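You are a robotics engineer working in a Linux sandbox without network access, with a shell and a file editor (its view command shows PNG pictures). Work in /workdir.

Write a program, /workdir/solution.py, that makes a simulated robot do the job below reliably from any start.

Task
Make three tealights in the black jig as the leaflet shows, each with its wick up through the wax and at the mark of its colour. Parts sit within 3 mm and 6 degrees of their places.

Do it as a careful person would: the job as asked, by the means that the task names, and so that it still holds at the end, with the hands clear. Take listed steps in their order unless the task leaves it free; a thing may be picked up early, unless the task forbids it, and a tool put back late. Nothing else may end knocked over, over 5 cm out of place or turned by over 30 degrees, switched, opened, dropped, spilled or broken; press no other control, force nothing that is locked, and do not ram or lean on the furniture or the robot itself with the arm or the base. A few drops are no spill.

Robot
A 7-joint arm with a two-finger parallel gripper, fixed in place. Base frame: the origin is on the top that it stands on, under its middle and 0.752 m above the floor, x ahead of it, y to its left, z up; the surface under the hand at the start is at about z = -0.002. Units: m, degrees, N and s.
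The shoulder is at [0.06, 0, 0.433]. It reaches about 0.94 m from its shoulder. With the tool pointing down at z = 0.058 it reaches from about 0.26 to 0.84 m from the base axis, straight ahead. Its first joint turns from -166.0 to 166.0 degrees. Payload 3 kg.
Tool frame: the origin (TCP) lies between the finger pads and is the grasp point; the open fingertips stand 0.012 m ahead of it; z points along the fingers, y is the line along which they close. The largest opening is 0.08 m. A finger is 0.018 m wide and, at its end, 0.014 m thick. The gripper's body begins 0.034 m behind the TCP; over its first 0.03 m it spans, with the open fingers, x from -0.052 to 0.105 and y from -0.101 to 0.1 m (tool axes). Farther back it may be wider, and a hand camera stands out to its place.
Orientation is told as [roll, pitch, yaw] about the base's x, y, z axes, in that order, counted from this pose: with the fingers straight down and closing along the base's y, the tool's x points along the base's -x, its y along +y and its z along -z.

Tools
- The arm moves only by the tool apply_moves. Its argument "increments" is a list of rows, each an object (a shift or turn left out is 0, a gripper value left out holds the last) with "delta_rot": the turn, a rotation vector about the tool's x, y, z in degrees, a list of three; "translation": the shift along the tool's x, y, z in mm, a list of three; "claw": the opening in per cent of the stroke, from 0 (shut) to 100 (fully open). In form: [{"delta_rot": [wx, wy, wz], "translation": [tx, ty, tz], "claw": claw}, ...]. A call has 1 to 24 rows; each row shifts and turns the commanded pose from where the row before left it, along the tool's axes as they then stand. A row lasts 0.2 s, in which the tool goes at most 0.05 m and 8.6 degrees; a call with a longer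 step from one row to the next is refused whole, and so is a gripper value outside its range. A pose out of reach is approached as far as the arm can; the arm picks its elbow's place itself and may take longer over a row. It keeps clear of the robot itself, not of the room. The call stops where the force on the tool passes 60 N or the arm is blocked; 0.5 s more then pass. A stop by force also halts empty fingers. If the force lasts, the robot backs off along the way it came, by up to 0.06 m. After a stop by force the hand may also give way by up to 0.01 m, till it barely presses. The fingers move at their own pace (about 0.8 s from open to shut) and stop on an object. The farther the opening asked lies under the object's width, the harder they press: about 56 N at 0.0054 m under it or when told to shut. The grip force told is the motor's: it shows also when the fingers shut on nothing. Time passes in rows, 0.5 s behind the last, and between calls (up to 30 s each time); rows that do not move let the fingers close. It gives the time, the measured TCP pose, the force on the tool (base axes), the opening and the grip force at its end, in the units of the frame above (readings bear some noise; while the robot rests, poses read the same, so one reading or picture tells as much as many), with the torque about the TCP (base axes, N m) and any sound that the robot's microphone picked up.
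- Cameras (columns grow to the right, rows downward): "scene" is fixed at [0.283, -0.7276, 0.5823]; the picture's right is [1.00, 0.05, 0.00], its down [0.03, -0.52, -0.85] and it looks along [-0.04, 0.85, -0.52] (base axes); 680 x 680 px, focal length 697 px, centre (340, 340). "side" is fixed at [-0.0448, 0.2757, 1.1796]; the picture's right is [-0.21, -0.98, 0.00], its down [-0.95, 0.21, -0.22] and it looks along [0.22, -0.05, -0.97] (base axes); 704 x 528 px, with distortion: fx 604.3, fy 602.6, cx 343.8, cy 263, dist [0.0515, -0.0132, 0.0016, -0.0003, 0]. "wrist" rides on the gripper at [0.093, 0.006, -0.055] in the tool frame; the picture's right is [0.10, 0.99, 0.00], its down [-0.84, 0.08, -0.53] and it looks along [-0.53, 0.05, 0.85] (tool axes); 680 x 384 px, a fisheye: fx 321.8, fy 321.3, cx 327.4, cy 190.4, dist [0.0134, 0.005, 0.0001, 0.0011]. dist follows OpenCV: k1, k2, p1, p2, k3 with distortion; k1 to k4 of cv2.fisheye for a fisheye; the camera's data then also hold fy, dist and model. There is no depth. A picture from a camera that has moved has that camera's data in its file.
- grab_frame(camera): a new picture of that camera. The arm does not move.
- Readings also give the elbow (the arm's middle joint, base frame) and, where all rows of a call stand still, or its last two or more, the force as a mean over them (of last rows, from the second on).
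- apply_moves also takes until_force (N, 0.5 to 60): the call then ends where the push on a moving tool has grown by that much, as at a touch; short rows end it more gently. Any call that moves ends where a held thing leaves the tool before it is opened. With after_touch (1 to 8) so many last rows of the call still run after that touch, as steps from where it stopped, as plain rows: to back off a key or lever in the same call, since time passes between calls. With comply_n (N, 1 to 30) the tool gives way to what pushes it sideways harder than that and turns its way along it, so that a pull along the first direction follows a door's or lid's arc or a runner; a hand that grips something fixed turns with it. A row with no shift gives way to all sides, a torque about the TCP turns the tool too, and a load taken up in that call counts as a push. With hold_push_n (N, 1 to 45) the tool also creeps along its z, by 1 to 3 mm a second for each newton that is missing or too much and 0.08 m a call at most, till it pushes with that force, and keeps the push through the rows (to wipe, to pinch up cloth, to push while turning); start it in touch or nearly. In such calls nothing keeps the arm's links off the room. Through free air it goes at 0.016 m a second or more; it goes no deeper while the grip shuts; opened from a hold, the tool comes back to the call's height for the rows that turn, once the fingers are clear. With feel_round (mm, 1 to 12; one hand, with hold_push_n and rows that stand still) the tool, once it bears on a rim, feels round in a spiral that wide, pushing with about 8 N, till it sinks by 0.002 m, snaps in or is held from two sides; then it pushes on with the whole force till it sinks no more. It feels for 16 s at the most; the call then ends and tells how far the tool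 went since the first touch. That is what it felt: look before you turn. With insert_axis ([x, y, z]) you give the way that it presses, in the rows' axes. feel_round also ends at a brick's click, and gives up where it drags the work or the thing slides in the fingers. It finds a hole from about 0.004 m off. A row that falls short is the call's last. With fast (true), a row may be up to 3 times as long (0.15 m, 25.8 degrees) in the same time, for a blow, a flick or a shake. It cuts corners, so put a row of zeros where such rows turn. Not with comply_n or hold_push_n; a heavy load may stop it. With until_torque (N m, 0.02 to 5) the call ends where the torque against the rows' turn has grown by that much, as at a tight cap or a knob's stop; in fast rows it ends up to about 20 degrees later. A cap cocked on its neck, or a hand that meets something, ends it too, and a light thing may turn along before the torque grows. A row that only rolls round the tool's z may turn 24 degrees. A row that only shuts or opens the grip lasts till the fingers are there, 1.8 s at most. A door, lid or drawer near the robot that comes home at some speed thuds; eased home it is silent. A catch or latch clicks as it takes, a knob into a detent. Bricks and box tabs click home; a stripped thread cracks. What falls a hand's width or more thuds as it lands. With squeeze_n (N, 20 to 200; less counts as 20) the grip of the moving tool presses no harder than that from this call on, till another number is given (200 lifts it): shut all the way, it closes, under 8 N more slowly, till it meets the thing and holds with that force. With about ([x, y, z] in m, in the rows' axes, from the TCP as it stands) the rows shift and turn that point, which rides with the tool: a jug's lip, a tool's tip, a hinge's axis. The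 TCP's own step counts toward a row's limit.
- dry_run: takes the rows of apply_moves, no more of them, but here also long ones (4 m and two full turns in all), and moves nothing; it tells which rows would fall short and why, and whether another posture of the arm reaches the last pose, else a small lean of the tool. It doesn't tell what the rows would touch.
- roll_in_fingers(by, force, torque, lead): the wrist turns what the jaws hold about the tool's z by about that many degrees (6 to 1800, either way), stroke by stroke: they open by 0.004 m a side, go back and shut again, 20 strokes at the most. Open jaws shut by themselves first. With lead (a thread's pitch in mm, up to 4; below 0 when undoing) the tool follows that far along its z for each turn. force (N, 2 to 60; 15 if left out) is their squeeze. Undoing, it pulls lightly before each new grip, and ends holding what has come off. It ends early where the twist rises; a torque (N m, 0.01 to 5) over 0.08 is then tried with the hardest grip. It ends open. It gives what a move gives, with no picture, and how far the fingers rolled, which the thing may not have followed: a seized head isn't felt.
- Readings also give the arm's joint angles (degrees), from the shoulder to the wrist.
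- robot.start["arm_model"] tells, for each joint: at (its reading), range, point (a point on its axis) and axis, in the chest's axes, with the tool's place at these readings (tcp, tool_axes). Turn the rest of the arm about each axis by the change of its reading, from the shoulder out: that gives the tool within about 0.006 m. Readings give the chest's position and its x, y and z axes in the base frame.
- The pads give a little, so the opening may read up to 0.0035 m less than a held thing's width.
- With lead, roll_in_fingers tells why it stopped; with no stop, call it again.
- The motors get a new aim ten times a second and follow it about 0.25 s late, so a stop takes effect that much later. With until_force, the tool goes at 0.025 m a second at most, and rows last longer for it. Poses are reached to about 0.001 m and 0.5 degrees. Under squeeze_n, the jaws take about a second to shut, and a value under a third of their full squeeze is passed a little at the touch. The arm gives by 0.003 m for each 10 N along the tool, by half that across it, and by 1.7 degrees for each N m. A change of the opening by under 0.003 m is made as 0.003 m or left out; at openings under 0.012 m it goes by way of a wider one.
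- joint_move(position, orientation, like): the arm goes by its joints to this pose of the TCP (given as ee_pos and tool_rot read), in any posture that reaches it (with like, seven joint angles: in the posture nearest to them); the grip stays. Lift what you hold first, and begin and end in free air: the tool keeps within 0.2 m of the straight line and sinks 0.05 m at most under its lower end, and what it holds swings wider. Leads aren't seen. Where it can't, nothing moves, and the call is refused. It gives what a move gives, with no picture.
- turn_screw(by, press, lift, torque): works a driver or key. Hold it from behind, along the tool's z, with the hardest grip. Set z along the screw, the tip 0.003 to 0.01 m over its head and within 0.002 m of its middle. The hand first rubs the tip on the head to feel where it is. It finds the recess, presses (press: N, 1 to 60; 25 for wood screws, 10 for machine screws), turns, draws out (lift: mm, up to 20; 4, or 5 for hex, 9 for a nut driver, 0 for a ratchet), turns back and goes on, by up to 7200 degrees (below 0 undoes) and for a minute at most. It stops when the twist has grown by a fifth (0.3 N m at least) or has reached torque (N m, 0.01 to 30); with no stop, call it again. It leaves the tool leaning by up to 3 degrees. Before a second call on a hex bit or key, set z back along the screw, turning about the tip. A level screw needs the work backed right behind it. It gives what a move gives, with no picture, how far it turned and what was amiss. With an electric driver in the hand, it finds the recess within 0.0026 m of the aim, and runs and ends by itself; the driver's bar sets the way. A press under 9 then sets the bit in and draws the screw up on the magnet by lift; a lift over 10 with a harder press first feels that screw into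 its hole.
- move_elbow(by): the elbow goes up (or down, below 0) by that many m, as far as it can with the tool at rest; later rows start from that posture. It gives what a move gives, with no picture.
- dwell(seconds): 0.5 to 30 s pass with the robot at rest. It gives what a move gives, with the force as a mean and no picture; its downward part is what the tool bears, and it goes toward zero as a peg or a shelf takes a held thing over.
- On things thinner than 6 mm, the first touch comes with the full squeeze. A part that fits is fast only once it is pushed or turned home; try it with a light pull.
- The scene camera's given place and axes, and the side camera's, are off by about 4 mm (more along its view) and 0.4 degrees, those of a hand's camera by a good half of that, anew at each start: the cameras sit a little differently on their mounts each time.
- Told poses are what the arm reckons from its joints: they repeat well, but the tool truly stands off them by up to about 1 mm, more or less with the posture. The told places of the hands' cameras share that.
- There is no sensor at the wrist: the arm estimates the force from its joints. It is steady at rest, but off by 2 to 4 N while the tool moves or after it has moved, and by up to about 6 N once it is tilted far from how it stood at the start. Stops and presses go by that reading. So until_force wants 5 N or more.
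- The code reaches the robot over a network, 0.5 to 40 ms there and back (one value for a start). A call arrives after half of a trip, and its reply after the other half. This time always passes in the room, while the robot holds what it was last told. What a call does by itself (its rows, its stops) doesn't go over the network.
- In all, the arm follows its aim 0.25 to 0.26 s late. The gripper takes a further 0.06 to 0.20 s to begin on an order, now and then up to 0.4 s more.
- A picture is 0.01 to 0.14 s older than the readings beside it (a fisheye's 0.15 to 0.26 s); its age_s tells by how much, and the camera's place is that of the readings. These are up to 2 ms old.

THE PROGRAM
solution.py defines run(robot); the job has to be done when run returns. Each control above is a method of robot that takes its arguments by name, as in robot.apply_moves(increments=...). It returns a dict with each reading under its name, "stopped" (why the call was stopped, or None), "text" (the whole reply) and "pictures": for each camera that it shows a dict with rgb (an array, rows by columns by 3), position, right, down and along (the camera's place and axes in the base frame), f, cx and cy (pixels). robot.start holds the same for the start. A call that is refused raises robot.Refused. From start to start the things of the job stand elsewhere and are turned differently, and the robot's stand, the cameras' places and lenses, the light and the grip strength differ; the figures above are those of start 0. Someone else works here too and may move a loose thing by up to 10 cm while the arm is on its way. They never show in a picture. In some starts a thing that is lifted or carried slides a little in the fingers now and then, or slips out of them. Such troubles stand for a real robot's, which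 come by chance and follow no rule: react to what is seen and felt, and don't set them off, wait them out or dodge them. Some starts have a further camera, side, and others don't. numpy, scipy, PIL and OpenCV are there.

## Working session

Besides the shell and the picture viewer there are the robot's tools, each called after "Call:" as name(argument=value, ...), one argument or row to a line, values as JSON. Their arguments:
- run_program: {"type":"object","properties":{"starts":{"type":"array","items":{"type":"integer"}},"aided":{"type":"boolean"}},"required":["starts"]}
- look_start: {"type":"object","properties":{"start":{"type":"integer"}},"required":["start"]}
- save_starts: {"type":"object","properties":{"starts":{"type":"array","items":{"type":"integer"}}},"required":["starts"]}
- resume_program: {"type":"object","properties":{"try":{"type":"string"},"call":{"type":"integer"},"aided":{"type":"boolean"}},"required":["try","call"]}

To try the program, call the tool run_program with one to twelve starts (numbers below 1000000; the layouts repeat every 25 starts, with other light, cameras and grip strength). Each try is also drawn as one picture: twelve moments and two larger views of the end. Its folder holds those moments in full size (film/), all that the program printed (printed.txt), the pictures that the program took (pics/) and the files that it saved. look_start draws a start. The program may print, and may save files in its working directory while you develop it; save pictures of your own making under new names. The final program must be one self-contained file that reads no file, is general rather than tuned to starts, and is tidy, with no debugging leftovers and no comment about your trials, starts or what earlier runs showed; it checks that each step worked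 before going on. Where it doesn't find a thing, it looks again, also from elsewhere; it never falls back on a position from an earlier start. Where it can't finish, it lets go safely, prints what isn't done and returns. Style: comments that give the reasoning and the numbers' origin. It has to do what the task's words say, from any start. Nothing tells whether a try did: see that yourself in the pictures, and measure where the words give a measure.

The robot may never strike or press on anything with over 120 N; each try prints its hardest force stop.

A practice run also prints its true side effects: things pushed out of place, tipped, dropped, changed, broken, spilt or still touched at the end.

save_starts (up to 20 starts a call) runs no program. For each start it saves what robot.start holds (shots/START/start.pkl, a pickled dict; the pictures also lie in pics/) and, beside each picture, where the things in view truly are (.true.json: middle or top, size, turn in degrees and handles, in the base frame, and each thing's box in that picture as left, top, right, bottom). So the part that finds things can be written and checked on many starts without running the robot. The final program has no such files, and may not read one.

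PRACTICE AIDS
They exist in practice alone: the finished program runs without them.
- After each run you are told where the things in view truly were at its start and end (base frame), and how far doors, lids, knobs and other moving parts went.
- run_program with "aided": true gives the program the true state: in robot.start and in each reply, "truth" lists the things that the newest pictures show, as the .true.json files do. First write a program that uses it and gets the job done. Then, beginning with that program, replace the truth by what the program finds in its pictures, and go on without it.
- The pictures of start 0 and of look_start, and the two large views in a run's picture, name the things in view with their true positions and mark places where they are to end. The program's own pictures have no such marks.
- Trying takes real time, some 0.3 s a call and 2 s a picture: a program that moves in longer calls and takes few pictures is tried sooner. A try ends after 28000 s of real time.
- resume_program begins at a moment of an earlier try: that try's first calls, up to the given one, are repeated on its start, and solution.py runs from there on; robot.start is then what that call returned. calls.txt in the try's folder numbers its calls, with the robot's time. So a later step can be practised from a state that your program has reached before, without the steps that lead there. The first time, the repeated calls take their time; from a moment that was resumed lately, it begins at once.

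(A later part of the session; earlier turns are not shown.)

```bash
cd /workdir && cat src/40_room.py src/45_scene.py src/50_arm.py
```

```text
# ---------------------------------------------------------------------------------
# The room: what the arm has to keep clear of
# ---------------------------------------------------------------------------------

def stereo_points(left, right):
    """Points on the textured surfaces that two views with a like line of sight both show."""
    focal, rows, columns, span = 260.0, 340, 720, 192
    across = unit(right.place - left.place)
    ahead = left.axes[:, 2] + right.axes[:, 2]
    ahead = unit(ahead - (ahead @ across) * across)
    row, column = np.indices((rows, columns + span))
    rays = (ahead + across * (column[..., None] - span - columns / 2) / focal
            + np.cross(ahead, across) * (row[..., None] - rows / 2) / focal)
    images, usable = [], []
    for view in (left, right):
        pixels = view.project(view.place + rays)
        image = sample(view.rgb, pixels).astype(np.float32)
        images.append(np.uint8(np.log(image / 20 + 1) * 97))  # the exposure drops out of slopes
        usable.append(cv2.erode(sample(view.usable, pixels, cv2.INTER_NEAREST), np.ones((7, 7))))
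    shift = cv2.StereoSGBM_create(0, span, 5, P1=500, P2=2500, disp12MaxDiff=1, uniquenessRatio=15,
                                  speckleWindowSize=100, speckleRange=1).compute(*images) / 16
    other = np.stack([column - shift, row], -1)

    # Keep a match only where both pictures have the same clear pattern along the baseline.
    a, b = (cv2.Scharr(cv2.GaussianBlur(image.astype(np.float32), (0, 0), 1), -1, 1, 0) / 32
            for image in images)
    b = sample(b, other)
    ab, aa, bb = (cv2.blur(np.sum(p * q, -1), (7, 7)) for p, q in ((a, b), (a, a), (b, b)))
    good = ((shift > 10) & (2 * ab > 0.8 * (aa + bb)) & (np.sum(a * b, -1) > 20)
            & (usable[0] > 0) & (sample(usable[1], other, cv2.INTER_NEAREST) > 0))
    depth = focal * np.linalg.norm(right.place - left.place) / shift[good]
    return left.place + rays[good] * depth[:, None]


class Room:
    """The table with its boards, and the heights of what stands on it, as maps round the base."""

    REACH, CELL, FINE, LAYERS = 1.1, 10 * MM, 2.5 * MM, 60
    OWN_SPACE = 0.52  # the arm starts anywhere within this radius, so no wall is nearer

    def __init__(self):
        self.tops = np.zeros(level_grid(SHOULDER, self.REACH, self.CELL).shape[:2])
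        self.table = self.bare = self.on_table = self.field = None

    def index(self, points, cell):
        cells = (points[..., :2] - SHOULDER[:2] + self.REACH) / cell
        return tuple(np.moveaxis(np.round(np.clip(cells, 0, 2 * self.REACH / cell)), -1, 0).astype(int))

    def find_table(self, views, jig, grey):
        """The table lies a jig's height under the jig's top, and has the colour seen round it."""
        self.table = jig.centre[2] - JIG_SIZE[2] * jig.scale
        around = np.array([jig.point(*p[:2]) for p in rectangle([0, 0, 0], JIG_SIZE + 0.06, 1)])
        around[:, 2] = self.table
        green = chroma(median_colour(views, around)) - grey
        grid = level_grid(SHOULDER + (self.table + BOARD_HEIGHT) * UP, self.REACH, self.FINE)
        votes = np.zeros(grid.shape[:2])
        for view in views:
            window = tuple(slice(*ends) for ends in self.index(view.place + [[-0.8], [0.8]], self.FINE))
            pixels = view.project(grid[window])
            tint = sample(chroma(cv2.GaussianBlur(view.rgb, (0, 0), 1)), pixels) - grey
            tint = (tint @ [1, 1j]) / (green @ [1, 1j])  # 0 for grey, 1 for the table's green
            alike = (tint.real > 0.4) & (tint.real < 2.2) & (np.abs(tint.imag) < 0.6)
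            votes[window] += ((alike - 0.5) * view.shows(grid[window], pixels)
                              / np.sum((grid[window] - view.place) ** 2, -1) ** 3)
        bare = cv2.morphologyEx(np.uint8(votes > 0), cv2.MORPH_OPEN, np.ones((5, 5)))
        _, labels, stats, _ = cv2.connectedComponentsWithStats(bare)
        wide = bare & (stats[:, cv2.CC_STAT_AREA] * self.FINE ** 2 > 0.02)[labels]
        hull = cv2.convexHull(cv2.findNonZero(wide))
        self.on_table = cv2.fillConvexPoly(np.zeros_like(bare), hull, 1) > 0
        # What isn't bare table counts as board, unless it is as small as a part.
        boards = cv2.dilate(cv2.erode(1 - bare, np.ones((25, 25))), np.ones((51, 51)))
        self.bare = cv2.erode(bare | (1 - boards), np.ones((3, 3))) > 0

    def measure_clutter(self, views):
        """The height map, from what at least two pairs of neighbouring views agree on."""
        hit, votes = np.zeros((2, *self.tops.shape, self.LAYERS), np.uint8)
        for left, right in zip(views, views[1:]):
            if (0.04 < np.linalg.norm(left.place - right.place) < 0.2
                    and left.axes[:, 2] @ right.axes[:, 2] > np.cos(25 * DEG)):
                points = stereo_points(left, right)
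                layers = np.clip(np.round(points[:, 2] / self.CELL), 0, self.LAYERS - 1).astype(int)
                counts = np.zeros(hit.shape, int)
                np.add.at(counts, (*self.index(points, self.CELL), layers), 1)
                hit |= counts >= 3
                votes += ndimage.maximum_filter(counts >= 3, 3)
        self.tops = np.max(hit * (votes >= 2) * np.arange(self.LAYERS), -1) * self.CELL

    def rebuild(self, known):
        """Work out the distances to the clutter. Known shapes are wiped: they are exact, and move."""
        grid = level_grid(SHOULDER, self.REACH, self.CELL)
        for shape in known:
            grid[..., 2] = shape.centre[2]
            self.tops[(shape.distance(grid) < 25 * MM) & (self.tops < self.table + 75 * MM)] = 0
        tops = np.where(self.tops > self.table + 35 * MM, self.tops, -1)  # less may be a board's edge
        tops[np.all((grid > PLATE[0] - 0.02)[..., :2] & (grid < PLATE[1] + 0.02)[..., :2], -1)] = -1
        tops = ndimage.grey_closing(tops, 7)  # blank paper between the leaflet's drawings
        tall = np.where(tops > 0.18, tops + 0.03, -1)  # its top runs out of the pictures
        tops = np.maximum(tops, ndimage.grey_dilation(tall, 3))
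        # Beyond the table's edge there may be a wall or a rack.
        tops[~self.on_table[self.index(grid, self.FINE)]
             & (np.linalg.norm((grid - SHOULDER)[..., :2], axis=-1) > self.OWN_SPACE)] = np.inf
        free = np.arange(self.LAYERS) * self.CELL > tops[..., None] + MM
        self.field = (ndimage.distance_transform_edt(free) * self.CELL).astype(np.float32)

    def floor(self, points):
        return self.table + BOARD_HEIGHT * ~self.bare[self.index(points, self.FINE)]

    def floor_under(self, part):
        return self.table + BOARD_HEIGHT * (part.hull()[:, 2].min() > self.table + BOARD_HEIGHT / 2)

    def distance(self, points):
        """From points to the clutter or the robot's stand, less what those are unsure by."""
        cells = (points - SHOULDER + [self.REACH, self.REACH, 0]) / self.CELL
        clutter = ndimage.map_coordinates(self.field, np.moveaxis(cells, -1, 0), order=1, mode="nearest")
        plate = np.linalg.norm(points - np.clip(points, *PLATE), axis=-1)
        column = np.linalg.norm(points - np.clip(points, SHOULDER, SHOULDER + 0.45 * UP), axis=-1)
        pole = np.linalg.norm(points[..., :2] - POLE, axis=-1)
        return np.min([clutter - 10 * MM, plate - 5 * MM,
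                       column - COLUMN_RADIUS - 10 * MM, pole - POLE_RADIUS - 10 * MM], 0)


class Scene:
    """All that is known of the work: the room, the jig, what is in it, and the loose parts."""

    # A part's belief is in metres of outline: over 0.03 for a real one seen from close by,
    # while folds and shadows seldom reach half of that.
    LIKELY, SURE = 0.006, 0.018

    def __init__(self):
        self.room, self.jig = Room(), None
        self.colours, self.tints = [], {}
        self.loose, self.seated = [], [[], [], []]

    def map_room(self, views):
        self.colours, self.tints = read_marks(self.jig, best_views(views, self.jig.centre, 4))
        self.room.find_table(views, self.jig, self.tints[""])
        self.room.measure_clutter(views)
        self.room.rebuild(self.shapes())

    def shapes(self):
        sure = [part for part in self.loose if self.belief(part) > self.SURE]
        return [self.jig, *sure, *sum(self.seated, [])]

    def seat(self, kind, slot, jig=None):
        """The part as it should end up, centred in the cup if that is there already."""
        jig = jig or self.jig
        foot = jig.pocket(slot) - POCKET_DEPTH * jig.scale * UP
        mouth = jig.pocket(slot), 0.0
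        if self.seated[slot]:
            foot[:2] += (self.seated[slot][0].top - self.jig.pocket(slot))[:2]
        if kind != "cup":
            mouth = foot + HEIGHT["cup"] * jig.scale * UP, RADIUS["cup"] * jig.scale - MM
            foot[2] += CUP_WALL + TAB_HEIGHT * (kind == "wax")
        return Part(kind, foot + HEIGHT[kind] * jig.scale / 2 * UP, UP, jig.scale,
                    self.colours[slot] * (kind == "wax"), mouth)

    def move_jig(self, jig):
        axes = jig.axes @ self.jig.axes.T
        shift = jig.centre - axes @ self.jig.centre
        self.jig, self.seated = jig, [[p.carried(axes, shift) for p in stack] for stack in self.seated]

    @staticmethod
    def belief(part):
        """Most parts stand upright, and hardly any upside down."""
        prior = 1.5 if part.tilt < 3 * DEG else 1.0 if part.tilt < 135 * DEG else 0.6
        return prior * part.match * part.evidence

    def colour_of(self, part, views):
        """The mark whose hue a drum has, or "" if it is closer to grey."""
        face = part.top if part.tilt < 45 * DEG else part.centre
        spots = face + 0.5 * part.radius * heading(np.arange(12) * np.pi / 6)
        tint = (chroma(median_colour(views, spots)) - self.tints[""]) @ [1, 1j]
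        for name in self.colours:
            ratio = tint / ((self.tints[name] - self.tints[""]) @ [1, 1j])
            if 0.65 < abs(ratio) < 2.5 and abs(np.angle(ratio)) < 25 * DEG:
                return name
        return ""

    def part_at(self, spot, views):
        """Every part that the views suggest near a spot, each fitted and of a fitting colour."""
        floors = [self.room.table, self.room.table + BOARD_HEIGHT]
        if self.jig.distance(spot) < 25 * MM:
            floors += [self.jig.centre[2], self.seat("cup", 0).top[2]]
        for guess in guess_parts(views, spot, floors, self.jig.scale):
            part = fit(guess, views, [3 * MM] * 3 + [0.2 * (guess.tilt > 0)] * 3, (5, 3, 2, 1.5))
            if part.kind != "wick":
                part.colour = self.colour_of(part, views)
            rests = floors[0] - 6 * MM < part.hull()[:, 2].min() < floors[-1] + 6 * MM
            if rests and bool(part.colour) == (part.kind == "wax") and self.belief(part) > self.LIKELY:
                yield part

    def update(self, views, centre, reach):
        """Find the loose parts round a point; they replace what was known there. Gives them."""
        room, centre = self.room, np.array([*centre[:2], self.room.table + 20 * MM])
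        found, seated = [], sum(self.seated, [])
        for spot in [centre, *likely_spots(views, centre, reach)]:
            explained = any(part.distance(spot) < 8 * MM for part in found
                            if self.belief(part) > 3 * self.SURE)
            if (not explained and room.on_table[room.index(spot, room.FINE)]
                    and room.distance(spot[None] + 60 * MM * UP)[0] > 0
                    and len(seen := best_views(views, spot, 3)) >= 2):
                found += self.part_at(spot, seen)
        kept = []
        for part in sorted(found, key=self.belief, reverse=True):
            if not any(overlap(part, other) for other in kept + seated):
                kept.append(part)
        self.loose = kept + [old for old in self.loose
                             if np.linalg.norm((old.centre - centre)[:2]) > 50 * MM
                             and not any(overlap(old, part) for part in kept)]
        room.rebuild(self.shapes())
        return kept

    def jig_in(self, view):
        """The jig as one view alone has it."""
        return fit(self.jig, [view.without(sum(self.seated, []))],
                   [2 * MM, 2 * MM, 0.7 * MM, 0.01, 0], (7, 5, 3, 2, 1.5))

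    def read_pocket(self, slot, count, views):
        """Note which of that many parts sit right in a pocket. Gives the first that doesn't, if it shows."""
        for view in views:
            if (jig := self.jig_in(view)).match > 0.5:  # the jig tells where the camera really was
                view.told_place = view.told_place + self.jig.pocket(slot) - jig.pocket(slot)
                view.wobble = 0.2 * MM
        self.seated[slot] = []
        for kind in KINDS[:count]:
            seat = self.seat(kind, slot)
            if kind == "wick" and count == len(KINDS):
                seat.mouth = self.seat("wax", slot).top, 0.0
            spread = [1.5 * MM] * 3 + [2 * DEG] * 3
            part = max((fit(replace(seat, centre=seat.centre + rise * MM * UP), views, spread)
                        for rise in (0, 5, 10)), key=lambda fitted: fitted.evidence)
            if kind == "wax":
                part.colour = self.colour_of(part, views)
            log_part(f"check {slot} off {(part.centre - seat.centre) * 1e3}", part)
            # A little inside the 3 mm and 6 degrees that are allowed.
            if not (part.match > 0.35 and part.colour == seat.colour and part.tilt < 5 * DEG
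                    and np.linalg.norm(part.centre - seat.centre) < 2.7 * MM):
                others = [p for p in self.part_at(seat.centre, views) if p.kind == kind]
                part = max([part, *others], key=self.belief)
                return part if self.belief(part) > self.SURE / 2 else None
            self.seated[slot].append(part)
        return None

    def free_spots(self, kind):
        """Places to stand a part on: bare table, or for a wick the jig, which leaves room under the hand."""
        room = self.room
        radius, angle = lattice(np.arange(0.3, 0.62, 0.03), np.arange(-120, 91, 4) * DEG).T
        spots = SHOULDER + radius[:, None] * heading(angle) + room.table * UP
        around = spots + 35 * MM * heading(np.arange(8) * np.pi / 4)[:, None]
        spots = spots[(room.bare & room.on_table)[room.index(around, room.FINE)].all(0)]
        free = np.min([room.distance(spots + 50 * MM * UP)] + [s.distance(spots) for s in self.shapes()], 0)
        near = np.linalg.norm(spots - self.jig.centre, axis=1)
        on_jig = [self.jig.point(side * PITCH / 2, -27 * MM) for side in (-1, 1)] * (kind == "wick")
        return np.array([*on_jig, *spots[np.argsort(near / 5 - np.minimum(free, 0.12))[:2]]])


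def overlap(a, b):
    """Whether two parts would take up the same space."""
    return min(a.distance(np.linspace(b.foot, b.top, 5)).min(),
               b.distance(np.linspace(a.foot, a.top, 5)).min()) < (
                   4 * MM if "wick" in (a.kind, b.kind) and a.kind != b.kind else 11 * MM)


# ---------------------------------------------------------------------------------
# The arm
# ---------------------------------------------------------------------------------

class Kinematics:
    """Forward and inverse kinematics from the robot's own model, for many poses at once."""

    def __init__(self, start):
        model = start["arm_model"]
        chest, chest_axes = np.array(start["chest position"]), np.array(start["chest axes"])
        self.zero = np.radians(model["at"])
        self.low, self.high = np.radians(model["range"]).T
        self.pivots = chest + np.array(model["point"]) @ chest_axes
        self.spindles = unit(np.array(model["axis"]) @ chest_axes)
        self.tcp = chest + np.array(model["tcp"]) @ chest_axes
        self.tool = Rotation.from_matrix((np.array(model["tool_axes"]) @ chest_axes).T).as_matrix()

    def forward(self, joints):
        """The TCP, the tool's axes, and a point on each joint's axis with its direction."""
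        turned, shift = np.tile(np.eye(3), (len(joints), 1, 1)), np.zeros((len(joints), 3))
        pivots, spindles = [], []
        for pivot, spindle, angle in zip(self.pivots, self.spindles, (joints - self.zero).T):
            pivots.append(turned @ pivot + shift)
            spindles.append(turned @ spindle)
            cross, angle = np.cross(np.eye(3), spindle), angle[:, None, None]
            turned = turned @ (np.eye(3) + np.sin(angle) * cross + (1 - np.cos(angle)) * (cross @ cross))
            shift = pivots[-1] - turned @ pivot
        return turned @ self.tcp + shift, turned @ self.tool, np.stack(pivots, 1), np.stack(spindles, 1)

    def solve(self, tcp, axes, joints):
        """Damped least squares from the given joints; gives the joints and which got there."""
        low, high = self.low + 4 * DEG, self.high - 4 * DEG
        low[3] = 38 * DEG  # the arm is straight at 27 degrees, and then can't go in lines
        for _ in range(40):
            at, at_axes, pivots, spindles = self.forward(joints)
            askew = Rotation.from_matrix(axes @ at_axes.transpose(0, 2, 1)).as_rotvec()
            error = np.hstack([tcp - at, 0.3 * askew])[..., None]
            slopes = np.concatenate([np.cross(spindles, at[:, None] - pivots), 0.3 * spindles], 2)
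            pull = (slopes @ error)[..., 0]
            slopes[((joints <= low) & (pull < 0)) | ((joints >= high) & (pull > 0))] = 0
            square = slopes.transpose(0, 2, 1) @ slopes + 2e-4 * np.eye(6)
            step = (slopes @ np.linalg.solve(square, error))[..., 0]
            step *= 0.3 / np.maximum(np.abs(step).max(1, keepdims=True), 0.3)
            joints = np.clip(joints + step, low, high)
        return joints, np.linalg.norm(error[..., 0], axis=1) < 0.5 * MM

    def first_guess(self, tcp, axes, twist=0):
        """Elbow up, facing the pose; twist (-1, 0, 1) turns the forearm aside, for close work."""
        yaw = np.arctan2(-axes[:, 0, 1], axes[:, 1, 1])
        joints = np.tile(np.radians([40 * twist, 25, -25 * twist, 135, 70 * twist, 30, 0]), (len(tcp), 1))
        joints[:, 0] += bearing(tcp)
        middle = (self.low[6] + self.high[6]) / 2
        joints[:, 6] = middle + np.angle(np.exp(1j * (bearing(tcp) - yaw - 50 * DEG * twist - middle)))
        return joints

    def strain(self, joints):
        """A cost for postures that are twisted, nearly stretched, or close to a joint's end."""
        spare = np.minimum(joints - self.low, self.high - joints)
        spare[:, 3] = np.minimum(1.5 * spare[:, 3], (joints[:, 3] - 30 * DEG) / 1.5)
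        return (0.4 * np.abs(joints[:, [2, 4]]).sum(1)
                + 2 * np.sum(np.maximum(1 - spare / (15 * DEG), 0) ** 2, 1))


class Arm:
    """The robot's controls, with its last readings."""

    SQUEEZE = 20  # N, the least there is: the cups are thin and the wax is soft
    TOUCH = 7     # N; the force reading wanders by up to 4 N on the move

    def __init__(self, robot):
        self.robot = robot
        self.note(robot.start)
        self.mount = Mount(robot.start["pictures"]["wrist"], self.tcp, self.axes)

    def note(self, reply):
        self.tcp = np.array(reply["ee_pos"])
        self.axes = Rotation.from_euler("xyz", reply["tool_rot"], degrees=True).as_matrix() @ TOOL_DOWN
        self.joints = np.radians(reply["joint angles"])
        self.gap = reply["finger_gap"]
        return reply["stopped"]

    def look(self):
        return View(self.robot.grab_frame(camera="wrist")["pictures"]["wrist"], self.mount, self.gap)

    def swing(self, tcp, axes, joints):
        """Go by the joints to a pose, in the given posture. Tells whether it got there."""
        angles = Rotation.from_matrix(axes @ TOOL_DOWN).as_euler("xyz", degrees=True)
        try:
            return not self.note(self.robot.joint_move(
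                position=tcp.tolist(), orientation=angles.tolist(), like=np.degrees(joints).tolist()))
        except self.robot.Refused:
            return False

    def slide(self, tcp, pace=4 * MM, guarded=True):
        """Go in a straight line, if guarded only as far as a touch. Tells whether it got there.

        The joints' friction leaves the tool up to a millimetre off its aim, and alike
        from one short move to the next, so the aim is led by what it is off now.
        """
        way = tcp - self.tcp
        count = int(np.clip(np.ceil(np.linalg.norm(way) / pace), 1, 24))
        rows = [{"translation": (self.axes.T @ way / count / MM).tolist()}] * count
        stopped = self.note(self.robot.apply_moves(
            increments=rows, **({"until_force": self.TOUCH} if guarded else {})))
        return not stopped and np.linalg.norm(self.tcp - tcp) < 4 * MM

    def rise(self, height):
        return self.slide(self.tcp + height * UP, 8 * MM, guarded=False)

    def open(self, gap):
        """Set the opening, and make sure that the fingers aren't caught on anything."""
        self.note(self.robot.apply_moves(increments=[{"claw": 100 * gap / STROKE}],
                                         squeeze_n=self.SQUEEZE))
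        return abs(self.gap - gap) < 3.5 * MM

    def shut(self):
        self.open(0.0)
```

```bash
cd /workdir && cat src/60_plan.py
```

```text
# ---------------------------------------------------------------------------------
# Planning: postures, viewpoints, grips and paths that keep clear of everything
# ---------------------------------------------------------------------------------

def balls(xs, ys, zs, radius):
    return lattice(xs, ys, zs, [radius]) * MM


# The hand as balls (x, y, z, radius in the tool's axes), from its data and side views of it.
FINGER = np.vstack([balls([-9, -4.5, 0, 4.5, 9], [0, 7, 14], [12], 0),
                    balls([-5, 5], [4, 10], [6, -2], 5),
                    balls([-5, 5], [12], [-12], 7), balls([-4, 4], [18], [-25], 9)])
HAND = np.vstack([balls([0], np.linspace(-86, 86, 13), [-52], 20),     # palm
                  balls([0], np.linspace(-75, 75, 7), [-85], 32),
                  balls([-42], [-12, 12], [-68, -88], 14),              # box on its back
                  balls([0], [-75, -45, 45, 75], [-125], 35),           # handle and cable
                  balls([0], [0], [-135, -175, -215, -250], 50)])       # last two joints


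PINCH = np.array([0, 0, 5 * MM])  # the point between the pads that a part's axis runs through
# How far under a standing part's top the fingers reach. A cup ends up 13 mm proud of the jig
# and a wick 16 mm proud of the cup; wax has to drop by as much as the fingers cover of it.
GRIP_DEPTH = {"cup": 9.5 * MM, "wick": 12 * MM, "wax": 8.5 * MM}
SPARE = 12 * MM  # of opening, beyond a part's width
HOVER = 45 * MM  # over a grip: lifts a part's foot above the wicks that stand round it


@dataclass
class Pose:
    tcp: np.ndarray
    axes: np.ndarray
    joints: np.ndarray
    cost: float = 0.0


def finger_reach(axes, up):
    """How far the fingers' lowest corner lies under the pinch point."""
    return np.abs(up @ axes) @ [9 * MM, 0, FINGERTIP - PINCH[2]]


class Planner:
    """Knows the scene and the part in the fingers, and moves the arm among the things."""

    def __init__(self, arm, scene):
        self.arm, self.scene, self.room = arm, scene, scene.room
        self.kinematics = Kinematics(arm.robot.start)
        body = arm.mount.offset - 13 * MM * arm.mount.axes[:, 2]
        self.hand = np.vstack([HAND, [*body, 22 * MM], balls([45, 65], [0], [-82], 15)])
        self.held = None  # in the tool's axes

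    def clearance(self, centres, radii, shapes):
        """The room round each ball. Exact shapes and the floor need less of it."""
        gaps = [self.room.distance(centres) - radii]
        gaps += [2 * (shape.distance(centres) - radii - 0.5 * MM) for shape in shapes]
        gaps.append(3 * (centres[..., 2] - radii - self.room.floor(centres) - 0.5 * MM))
        return np.min(gaps, 0)

    def hand_clearance(self, tcp, axes, gap, ignore=None, load=None):
        """For each pose, the room round the hand's body, and round the fingers with their load."""
        finger = FINGER + [0, gap / 2, 0, 0]
        hand = np.vstack([self.hand, finger, finger * [1, -1, 1, 1]])
        if load:
            hand = np.vstack([hand, np.pad(np.vstack([load.hull(), load.foot]), ((0, 0), (0, 1)))])
        centres = tcp[:, None] + hand[:, :3] @ axes.transpose(0, 2, 1)
        room = self.clearance(centres, hand[:, 3], [s for s in self.scene.shapes() if s is not ignore])
        return np.array([room[:, :len(self.hand)].min(1), 2 * room[:, len(self.hand):].min(1)])

    def forearm_clearance(self, joints):
        _, _, pivots, spindles = self.kinematics.forward(joints)
        wrist, back, side = pivots[:, 5], -spindles[:, 4], spindles[:, 5]
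        centres = [wrist + along * back + across * side for along, across in
                   ((0, 0), (0, 0.06), (0, -0.06), (0.08, 0.05), (0.08, -0.05), (0.16, 0), (0.24, 0))]
        return self.clearance(np.stack(centres, 1), 0.05, []).min(1)

    def postures(self, tcp, axes):
        """For each pose the best joints and their cost, which is infinite where there are none."""
        best, cost = np.zeros((len(tcp), 7)), np.full(len(tcp), np.inf)
        for twist in (0, -1, 1):
            todo = np.flatnonzero(cost > 0.8)
            if len(todo):
                guess = self.kinematics.first_guess(tcp[todo], axes[todo], twist)
                joints, reached = self.kinematics.solve(tcp[todo], axes[todo], guess)
                strain = self.kinematics.strain(joints) + tightness(self.forearm_clearance(joints))
                better = reached & (strain < cost[todo])
                best[todo[better]], cost[todo[better]] = joints[better], strain[better]
        return best, cost

    def pose(self, tcp, axes, like=None):
        """The pose with joints near the given ones; None if it is out of reach."""
        guess = self.kinematics.first_guess(tcp[None], axes[None]) if like is None else like[None]
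        joints, reached = self.kinematics.solve(tcp[None], axes[None], guess)
        return Pose(tcp, axes, joints[0]) if reached[0] else None

    def lookout(self, direction, radius, outward):
        """A pose high up near the base, its camera looking that far outward from straight down."""
        mount = self.arm.mount
        axes = tool_axes(direction, np.arctan2(-mount.axes[0, 2], mount.axes[2, 2]) - outward)
        return self.pose(SHOULDER + radius * heading(direction) + 0.43 * UP - axes @ mount.offset, axes)

    def viewpoints(self, target, distance, count, varied=False):
        """Poses that look at a point from different sides, or (varied) with the hand turned anew."""
        mount = self.arm.mount
        yaw, lean, roll, right, down = DEG * lattice(
            np.arange(-90, 181, 30), [-20, 0, 15, 30, 45], [-20, 0, 20] if varied else [0],
            [-15, 15] if varied else [-26, 0, 26], [-5] if varied else [-15, 0]).T
        axes = tool_axes(bearing(target) + yaw, lean, roll)
        rays = unit(np.column_stack([np.tan(right), np.tan(down), np.ones(len(yaw))])) @ mount.axes.T
        sights = np.einsum("nij,nj->ni", axes, rays)
        tcp = target - distance * sights - axes @ mount.offset
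        on_sight = target - np.linspace(0.25, 1, 10)[:, None, None] * distance * sights
        cost = (4 * np.abs(0.94 + sights[:, 2]) + 0.2 * np.abs(yaw) + tightness(self.room.distance(on_sight).min(0))
                + tightness(self.hand_clearance(tcp, axes, self.arm.gap, load=self.held).min(0) - 20 * MM))
        keep = np.flatnonzero(np.isfinite(cost) & (sights[:, 2] < -np.cos(56 * DEG)))
        tcp, axes, sights = tcp[keep], axes[keep], sights[keep]
        joints, strain = self.postures(tcp, axes)
        cost, chosen, last = cost[keep] + strain, [], self.arm.joints
        while len(chosen) < count and np.isfinite(cost).any():
            i = np.argmin(cost + 0.4 * np.abs(joints - last).max(1))
            chosen.append(Pose(tcp[i], axes[i], joints[i]))
            last = joints[i]
            if varied:
                cost[np.sum(axes * axes[i], (1, 2)) > 1 + 2 * np.cos(45 * DEG)] = np.inf
            else:
                cost[sights @ sights[i] > np.cos(30 * DEG)] = np.inf
        return chosen

    def best_descent(self, tcp, axes, height, gap, cost, ignore=None):
        """Of some poses, the one best reached from that height above it: gives the upper pose."""
        for share, weight in ((0, 1), (0.2, 0.1), (0.5, 0.3), (1, 0.3)):
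            keep = np.isfinite(cost)
            tcp, axes, cost = tcp[keep], axes[keep], cost[keep]
            tight = tightness(self.hand_clearance(tcp + share * height * UP, axes, gap, ignore))
            cost = cost + weight * tight.sum(0)
        keep = np.argsort(cost)[:min(np.isfinite(cost).sum(), 150)]
        if len(keep):
            tcp, axes = tcp[keep], axes[keep]
            low, strain = self.postures(tcp, axes)
            high, reached = self.kinematics.solve(tcp + height * UP, axes, low)
            cost = np.where(reached, cost[keep] + strain + self.kinematics.strain(high) / 2, np.inf)
            i = np.argmin(cost + 0.1 * np.abs(high - self.arm.joints).max(1))
            if np.isfinite(cost[i]):
                return Pose(tcp[i] + height * UP, axes[i], high[i], cost[i])
        return None

    def release_height(self, held, seat):
        """How far over its seat a part is let go. Wax has to drop: its fingers stop at the cup's rim."""
        if held.kind != "wax":
            return 0.0
        covered = (held.top - PINCH) @ held.axis + finger_reach(np.eye(3), held.axis)
        return seat.mouth[0][2] + 1.5 * MM + covered - seat.top[2]

    def insertion(self, held, seat):
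        """The pose from which a held part can go straight down to its seat, or None."""
        jig, yaw = self.scene.jig, np.arange(24) * 15 * DEG
        axes = tool_axes(yaw, np.arctan2(held.axis[0], -held.axis[2]))
        release = self.release_height(held, seat)
        tcp = seat.centre + release * UP - axes @ held.centre
        # The camera should be on the side of the marks, or the fingers hide the jig from it.
        blind = np.linalg.norm((tcp + axes @ self.arm.mount.offset - jig.point(0, -0.05))[:, :2], axis=1)
        height = (HEIGHT["wick"] * jig.scale + 14 * MM) - release  # over any wick in the jig
        return self.best_descent(tcp, axes, height, held.width + SPARE, 100 * blind ** 2)

    def setting_down(self, held, spots):
        """The pose over one of the spots to stand a held part there, as upright as it goes, or None."""
        which, yaw, lean = lattice(range(len(spots)), np.arange(0, 360, 30), np.arange(-55, 46, 5)).T
        axes = tool_axes(yaw * DEG, lean * DEG)
        hull = held.hull() @ axes.transpose(0, 2, 1)
        lowest = axes @ held.foot * [1, 1, 0] + hull[..., 2].min(1)[:, None] * UP
        tilt = np.arccos(np.clip((axes @ held.axis)[:, 2], -1, 1))
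        # A wick rights itself from 12 degrees. A drum that can't be stood up is laid on its side.
        cost = np.where(tilt < (12 if held.kind == "wick" else 110) * DEG, 8 * tilt, np.inf)
        cost[tilt > tilt.min() + 25 * DEG] = np.inf
        return self.best_descent(spots[which.astype(int)] - lowest, axes, HOVER, held.width + SPARE, cost)

    def grip(self, part, seat, spots):
        """The pose over a part from which to take it: for its seat if any will do, else for a spot."""
        standing = bool(part.tilt < 50 * DEG)
        leans = DEG * (np.arange(-45, 41, 7.5) if standing else np.arange(-175, 181, 5))
        yaw, lean = lattice(np.arange(24) * 15 * DEG, leans).T
        axes = frame_on(part.axis) @ tool_axes(yaw, lean)  # the fingers close square to its axis
        if standing:
            pinch = part.top + np.outer(finger_reach(axes, part.axis) - GRIP_DEPTH[part.kind], part.axis)
        else:
            lowest = self.room.floor_under(part) + MM + finger_reach(axes, UP)
            pinch = part.centre + np.outer(np.maximum(lowest - part.centre[2], 0), UP)
        tcp = pinch - axes @ PINCH
        usable = (axes[:, 2, 2] < -np.cos(60 * DEG)) & (np.abs(axes[:, 2, 1]) < np.sin(16 * DEG))

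        # A camera that is raised a little sees best where things are sideways.
        options = []
        for value in leans:
            these = usable & (lean == value)
            cost = np.abs(value + 15 * DEG) + 3 * np.abs(axes[these, 2, 1])
            if these.any() and (pose := self.best_descent(
                    tcp[these], axes[these], HOVER, part.width + SPARE, cost, part)):
                options.append((pose, in_fingers(part, pose.tcp - HOVER * UP, pose.axes)))
        for onward in ([lambda held: self.insertion(held, seat)] * standing
                       + [lambda held: self.setting_down(held, spots)]):
            rated = [(pose.cost + after.cost, pose) for pose, held in options if (after := onward(held))]
            if rated:
                return min(rated, key=lambda entry: entry[0])[1]
        raise Trouble(f"there is no room to grip the {part.kind}")

    def travel(self, goal):
        """Swing to a pose, directly if that is clear, else rising on the way. Tells whether it got there."""
        arm = self.arm
        start = Pose(arm.tcp, arm.axes, arm.joints)

        def raised(pose, height):
            inward = unit((SHOULDER - pose.tcp) * [1, 1, 0])
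            spare = np.linalg.norm((pose.tcp - SHOULDER)[:2]) - 0.4  # 0.4 m is mid reach
            return self.pose(pose.tcp + height * (UP + 2 * spare * inward), pose.axes, pose.joints)

        def routes():
            yield []
            for height in (0.04, 0.1, 0.2):
                first, second = raised(start, height), raised(goal, height)
                yield from ([first], [second], [first, second])
            hubs = [self.lookout(bearing(pose.tcp), 0.28, 30 * DEG) for pose in (start, goal)]
            for height in (0.04, 0.1, 0.2):
                yield [pose for pose in (raised(start, height), *hubs, raised(goal, height)) if pose]

        def between(a, b, step):
            return np.linspace(a.joints, b.joints, 2 + int(np.abs((b.joints - a.joints) / step).max()))

        best, best_share = [], 0.3
        for route in filter(all, routes()):
            legs = list(zip([start, *route], [*route, goal]))
            joints = np.vstack([between(*leg, 1.5 * DEG) for leg in legs])
            tcp, axes = self.kinematics.forward(joints)[:2]
            room = np.minimum(self.hand_clearance(tcp, axes, arm.gap, load=self.held).min(0),
                              self.forearm_clearance(joints))
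            # 25 mm are wanted, but near the two ends no more than there is.
            ends = [room[i] - 3 * MM + 0.2 * np.linalg.norm(tcp - tcp[i], axis=1) for i in (0, -1)]
            share = 1 + np.min((room - np.minimum(25 * MM, np.min(ends, 0)))
                               / np.clip(np.min(ends, 0), 5 * MM, 25 * MM))
            if share > best_share:
                best, best_share = legs, share
            if share >= 1:
                break
        stops = []
        for a, b in best:
            # Short swings keep the arm on the line through joint space that was checked.
            joints = between(a, b, np.radians([50, 40, 40, 50, 60, 60, 110]))[1:-1]
            stops += [*zip(*self.kinematics.forward(joints)[:2], joints), (b.tcp, b.axes, b.joints)]
        return bool(stops) and all(arm.swing(*stop) for stop in stops)


def in_fingers(part, tcp, axes):
    """A part in the tool's axes, once the fingers have pushed it to their middle."""
    held = part.carried(axes.T, -axes.T @ tcp)
    return replace(held, centre=held.centre * [1, 0, 1], axis=unit(held.axis * [1, 0, 1]))


def tightness(clearance):
    """A cost that starts at 15 mm of room, and is infinite with none."""
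    return np.where(clearance < 0, np.inf, 2 * np.maximum(1 - clearance / (15 * MM), 0) ** 2)
```

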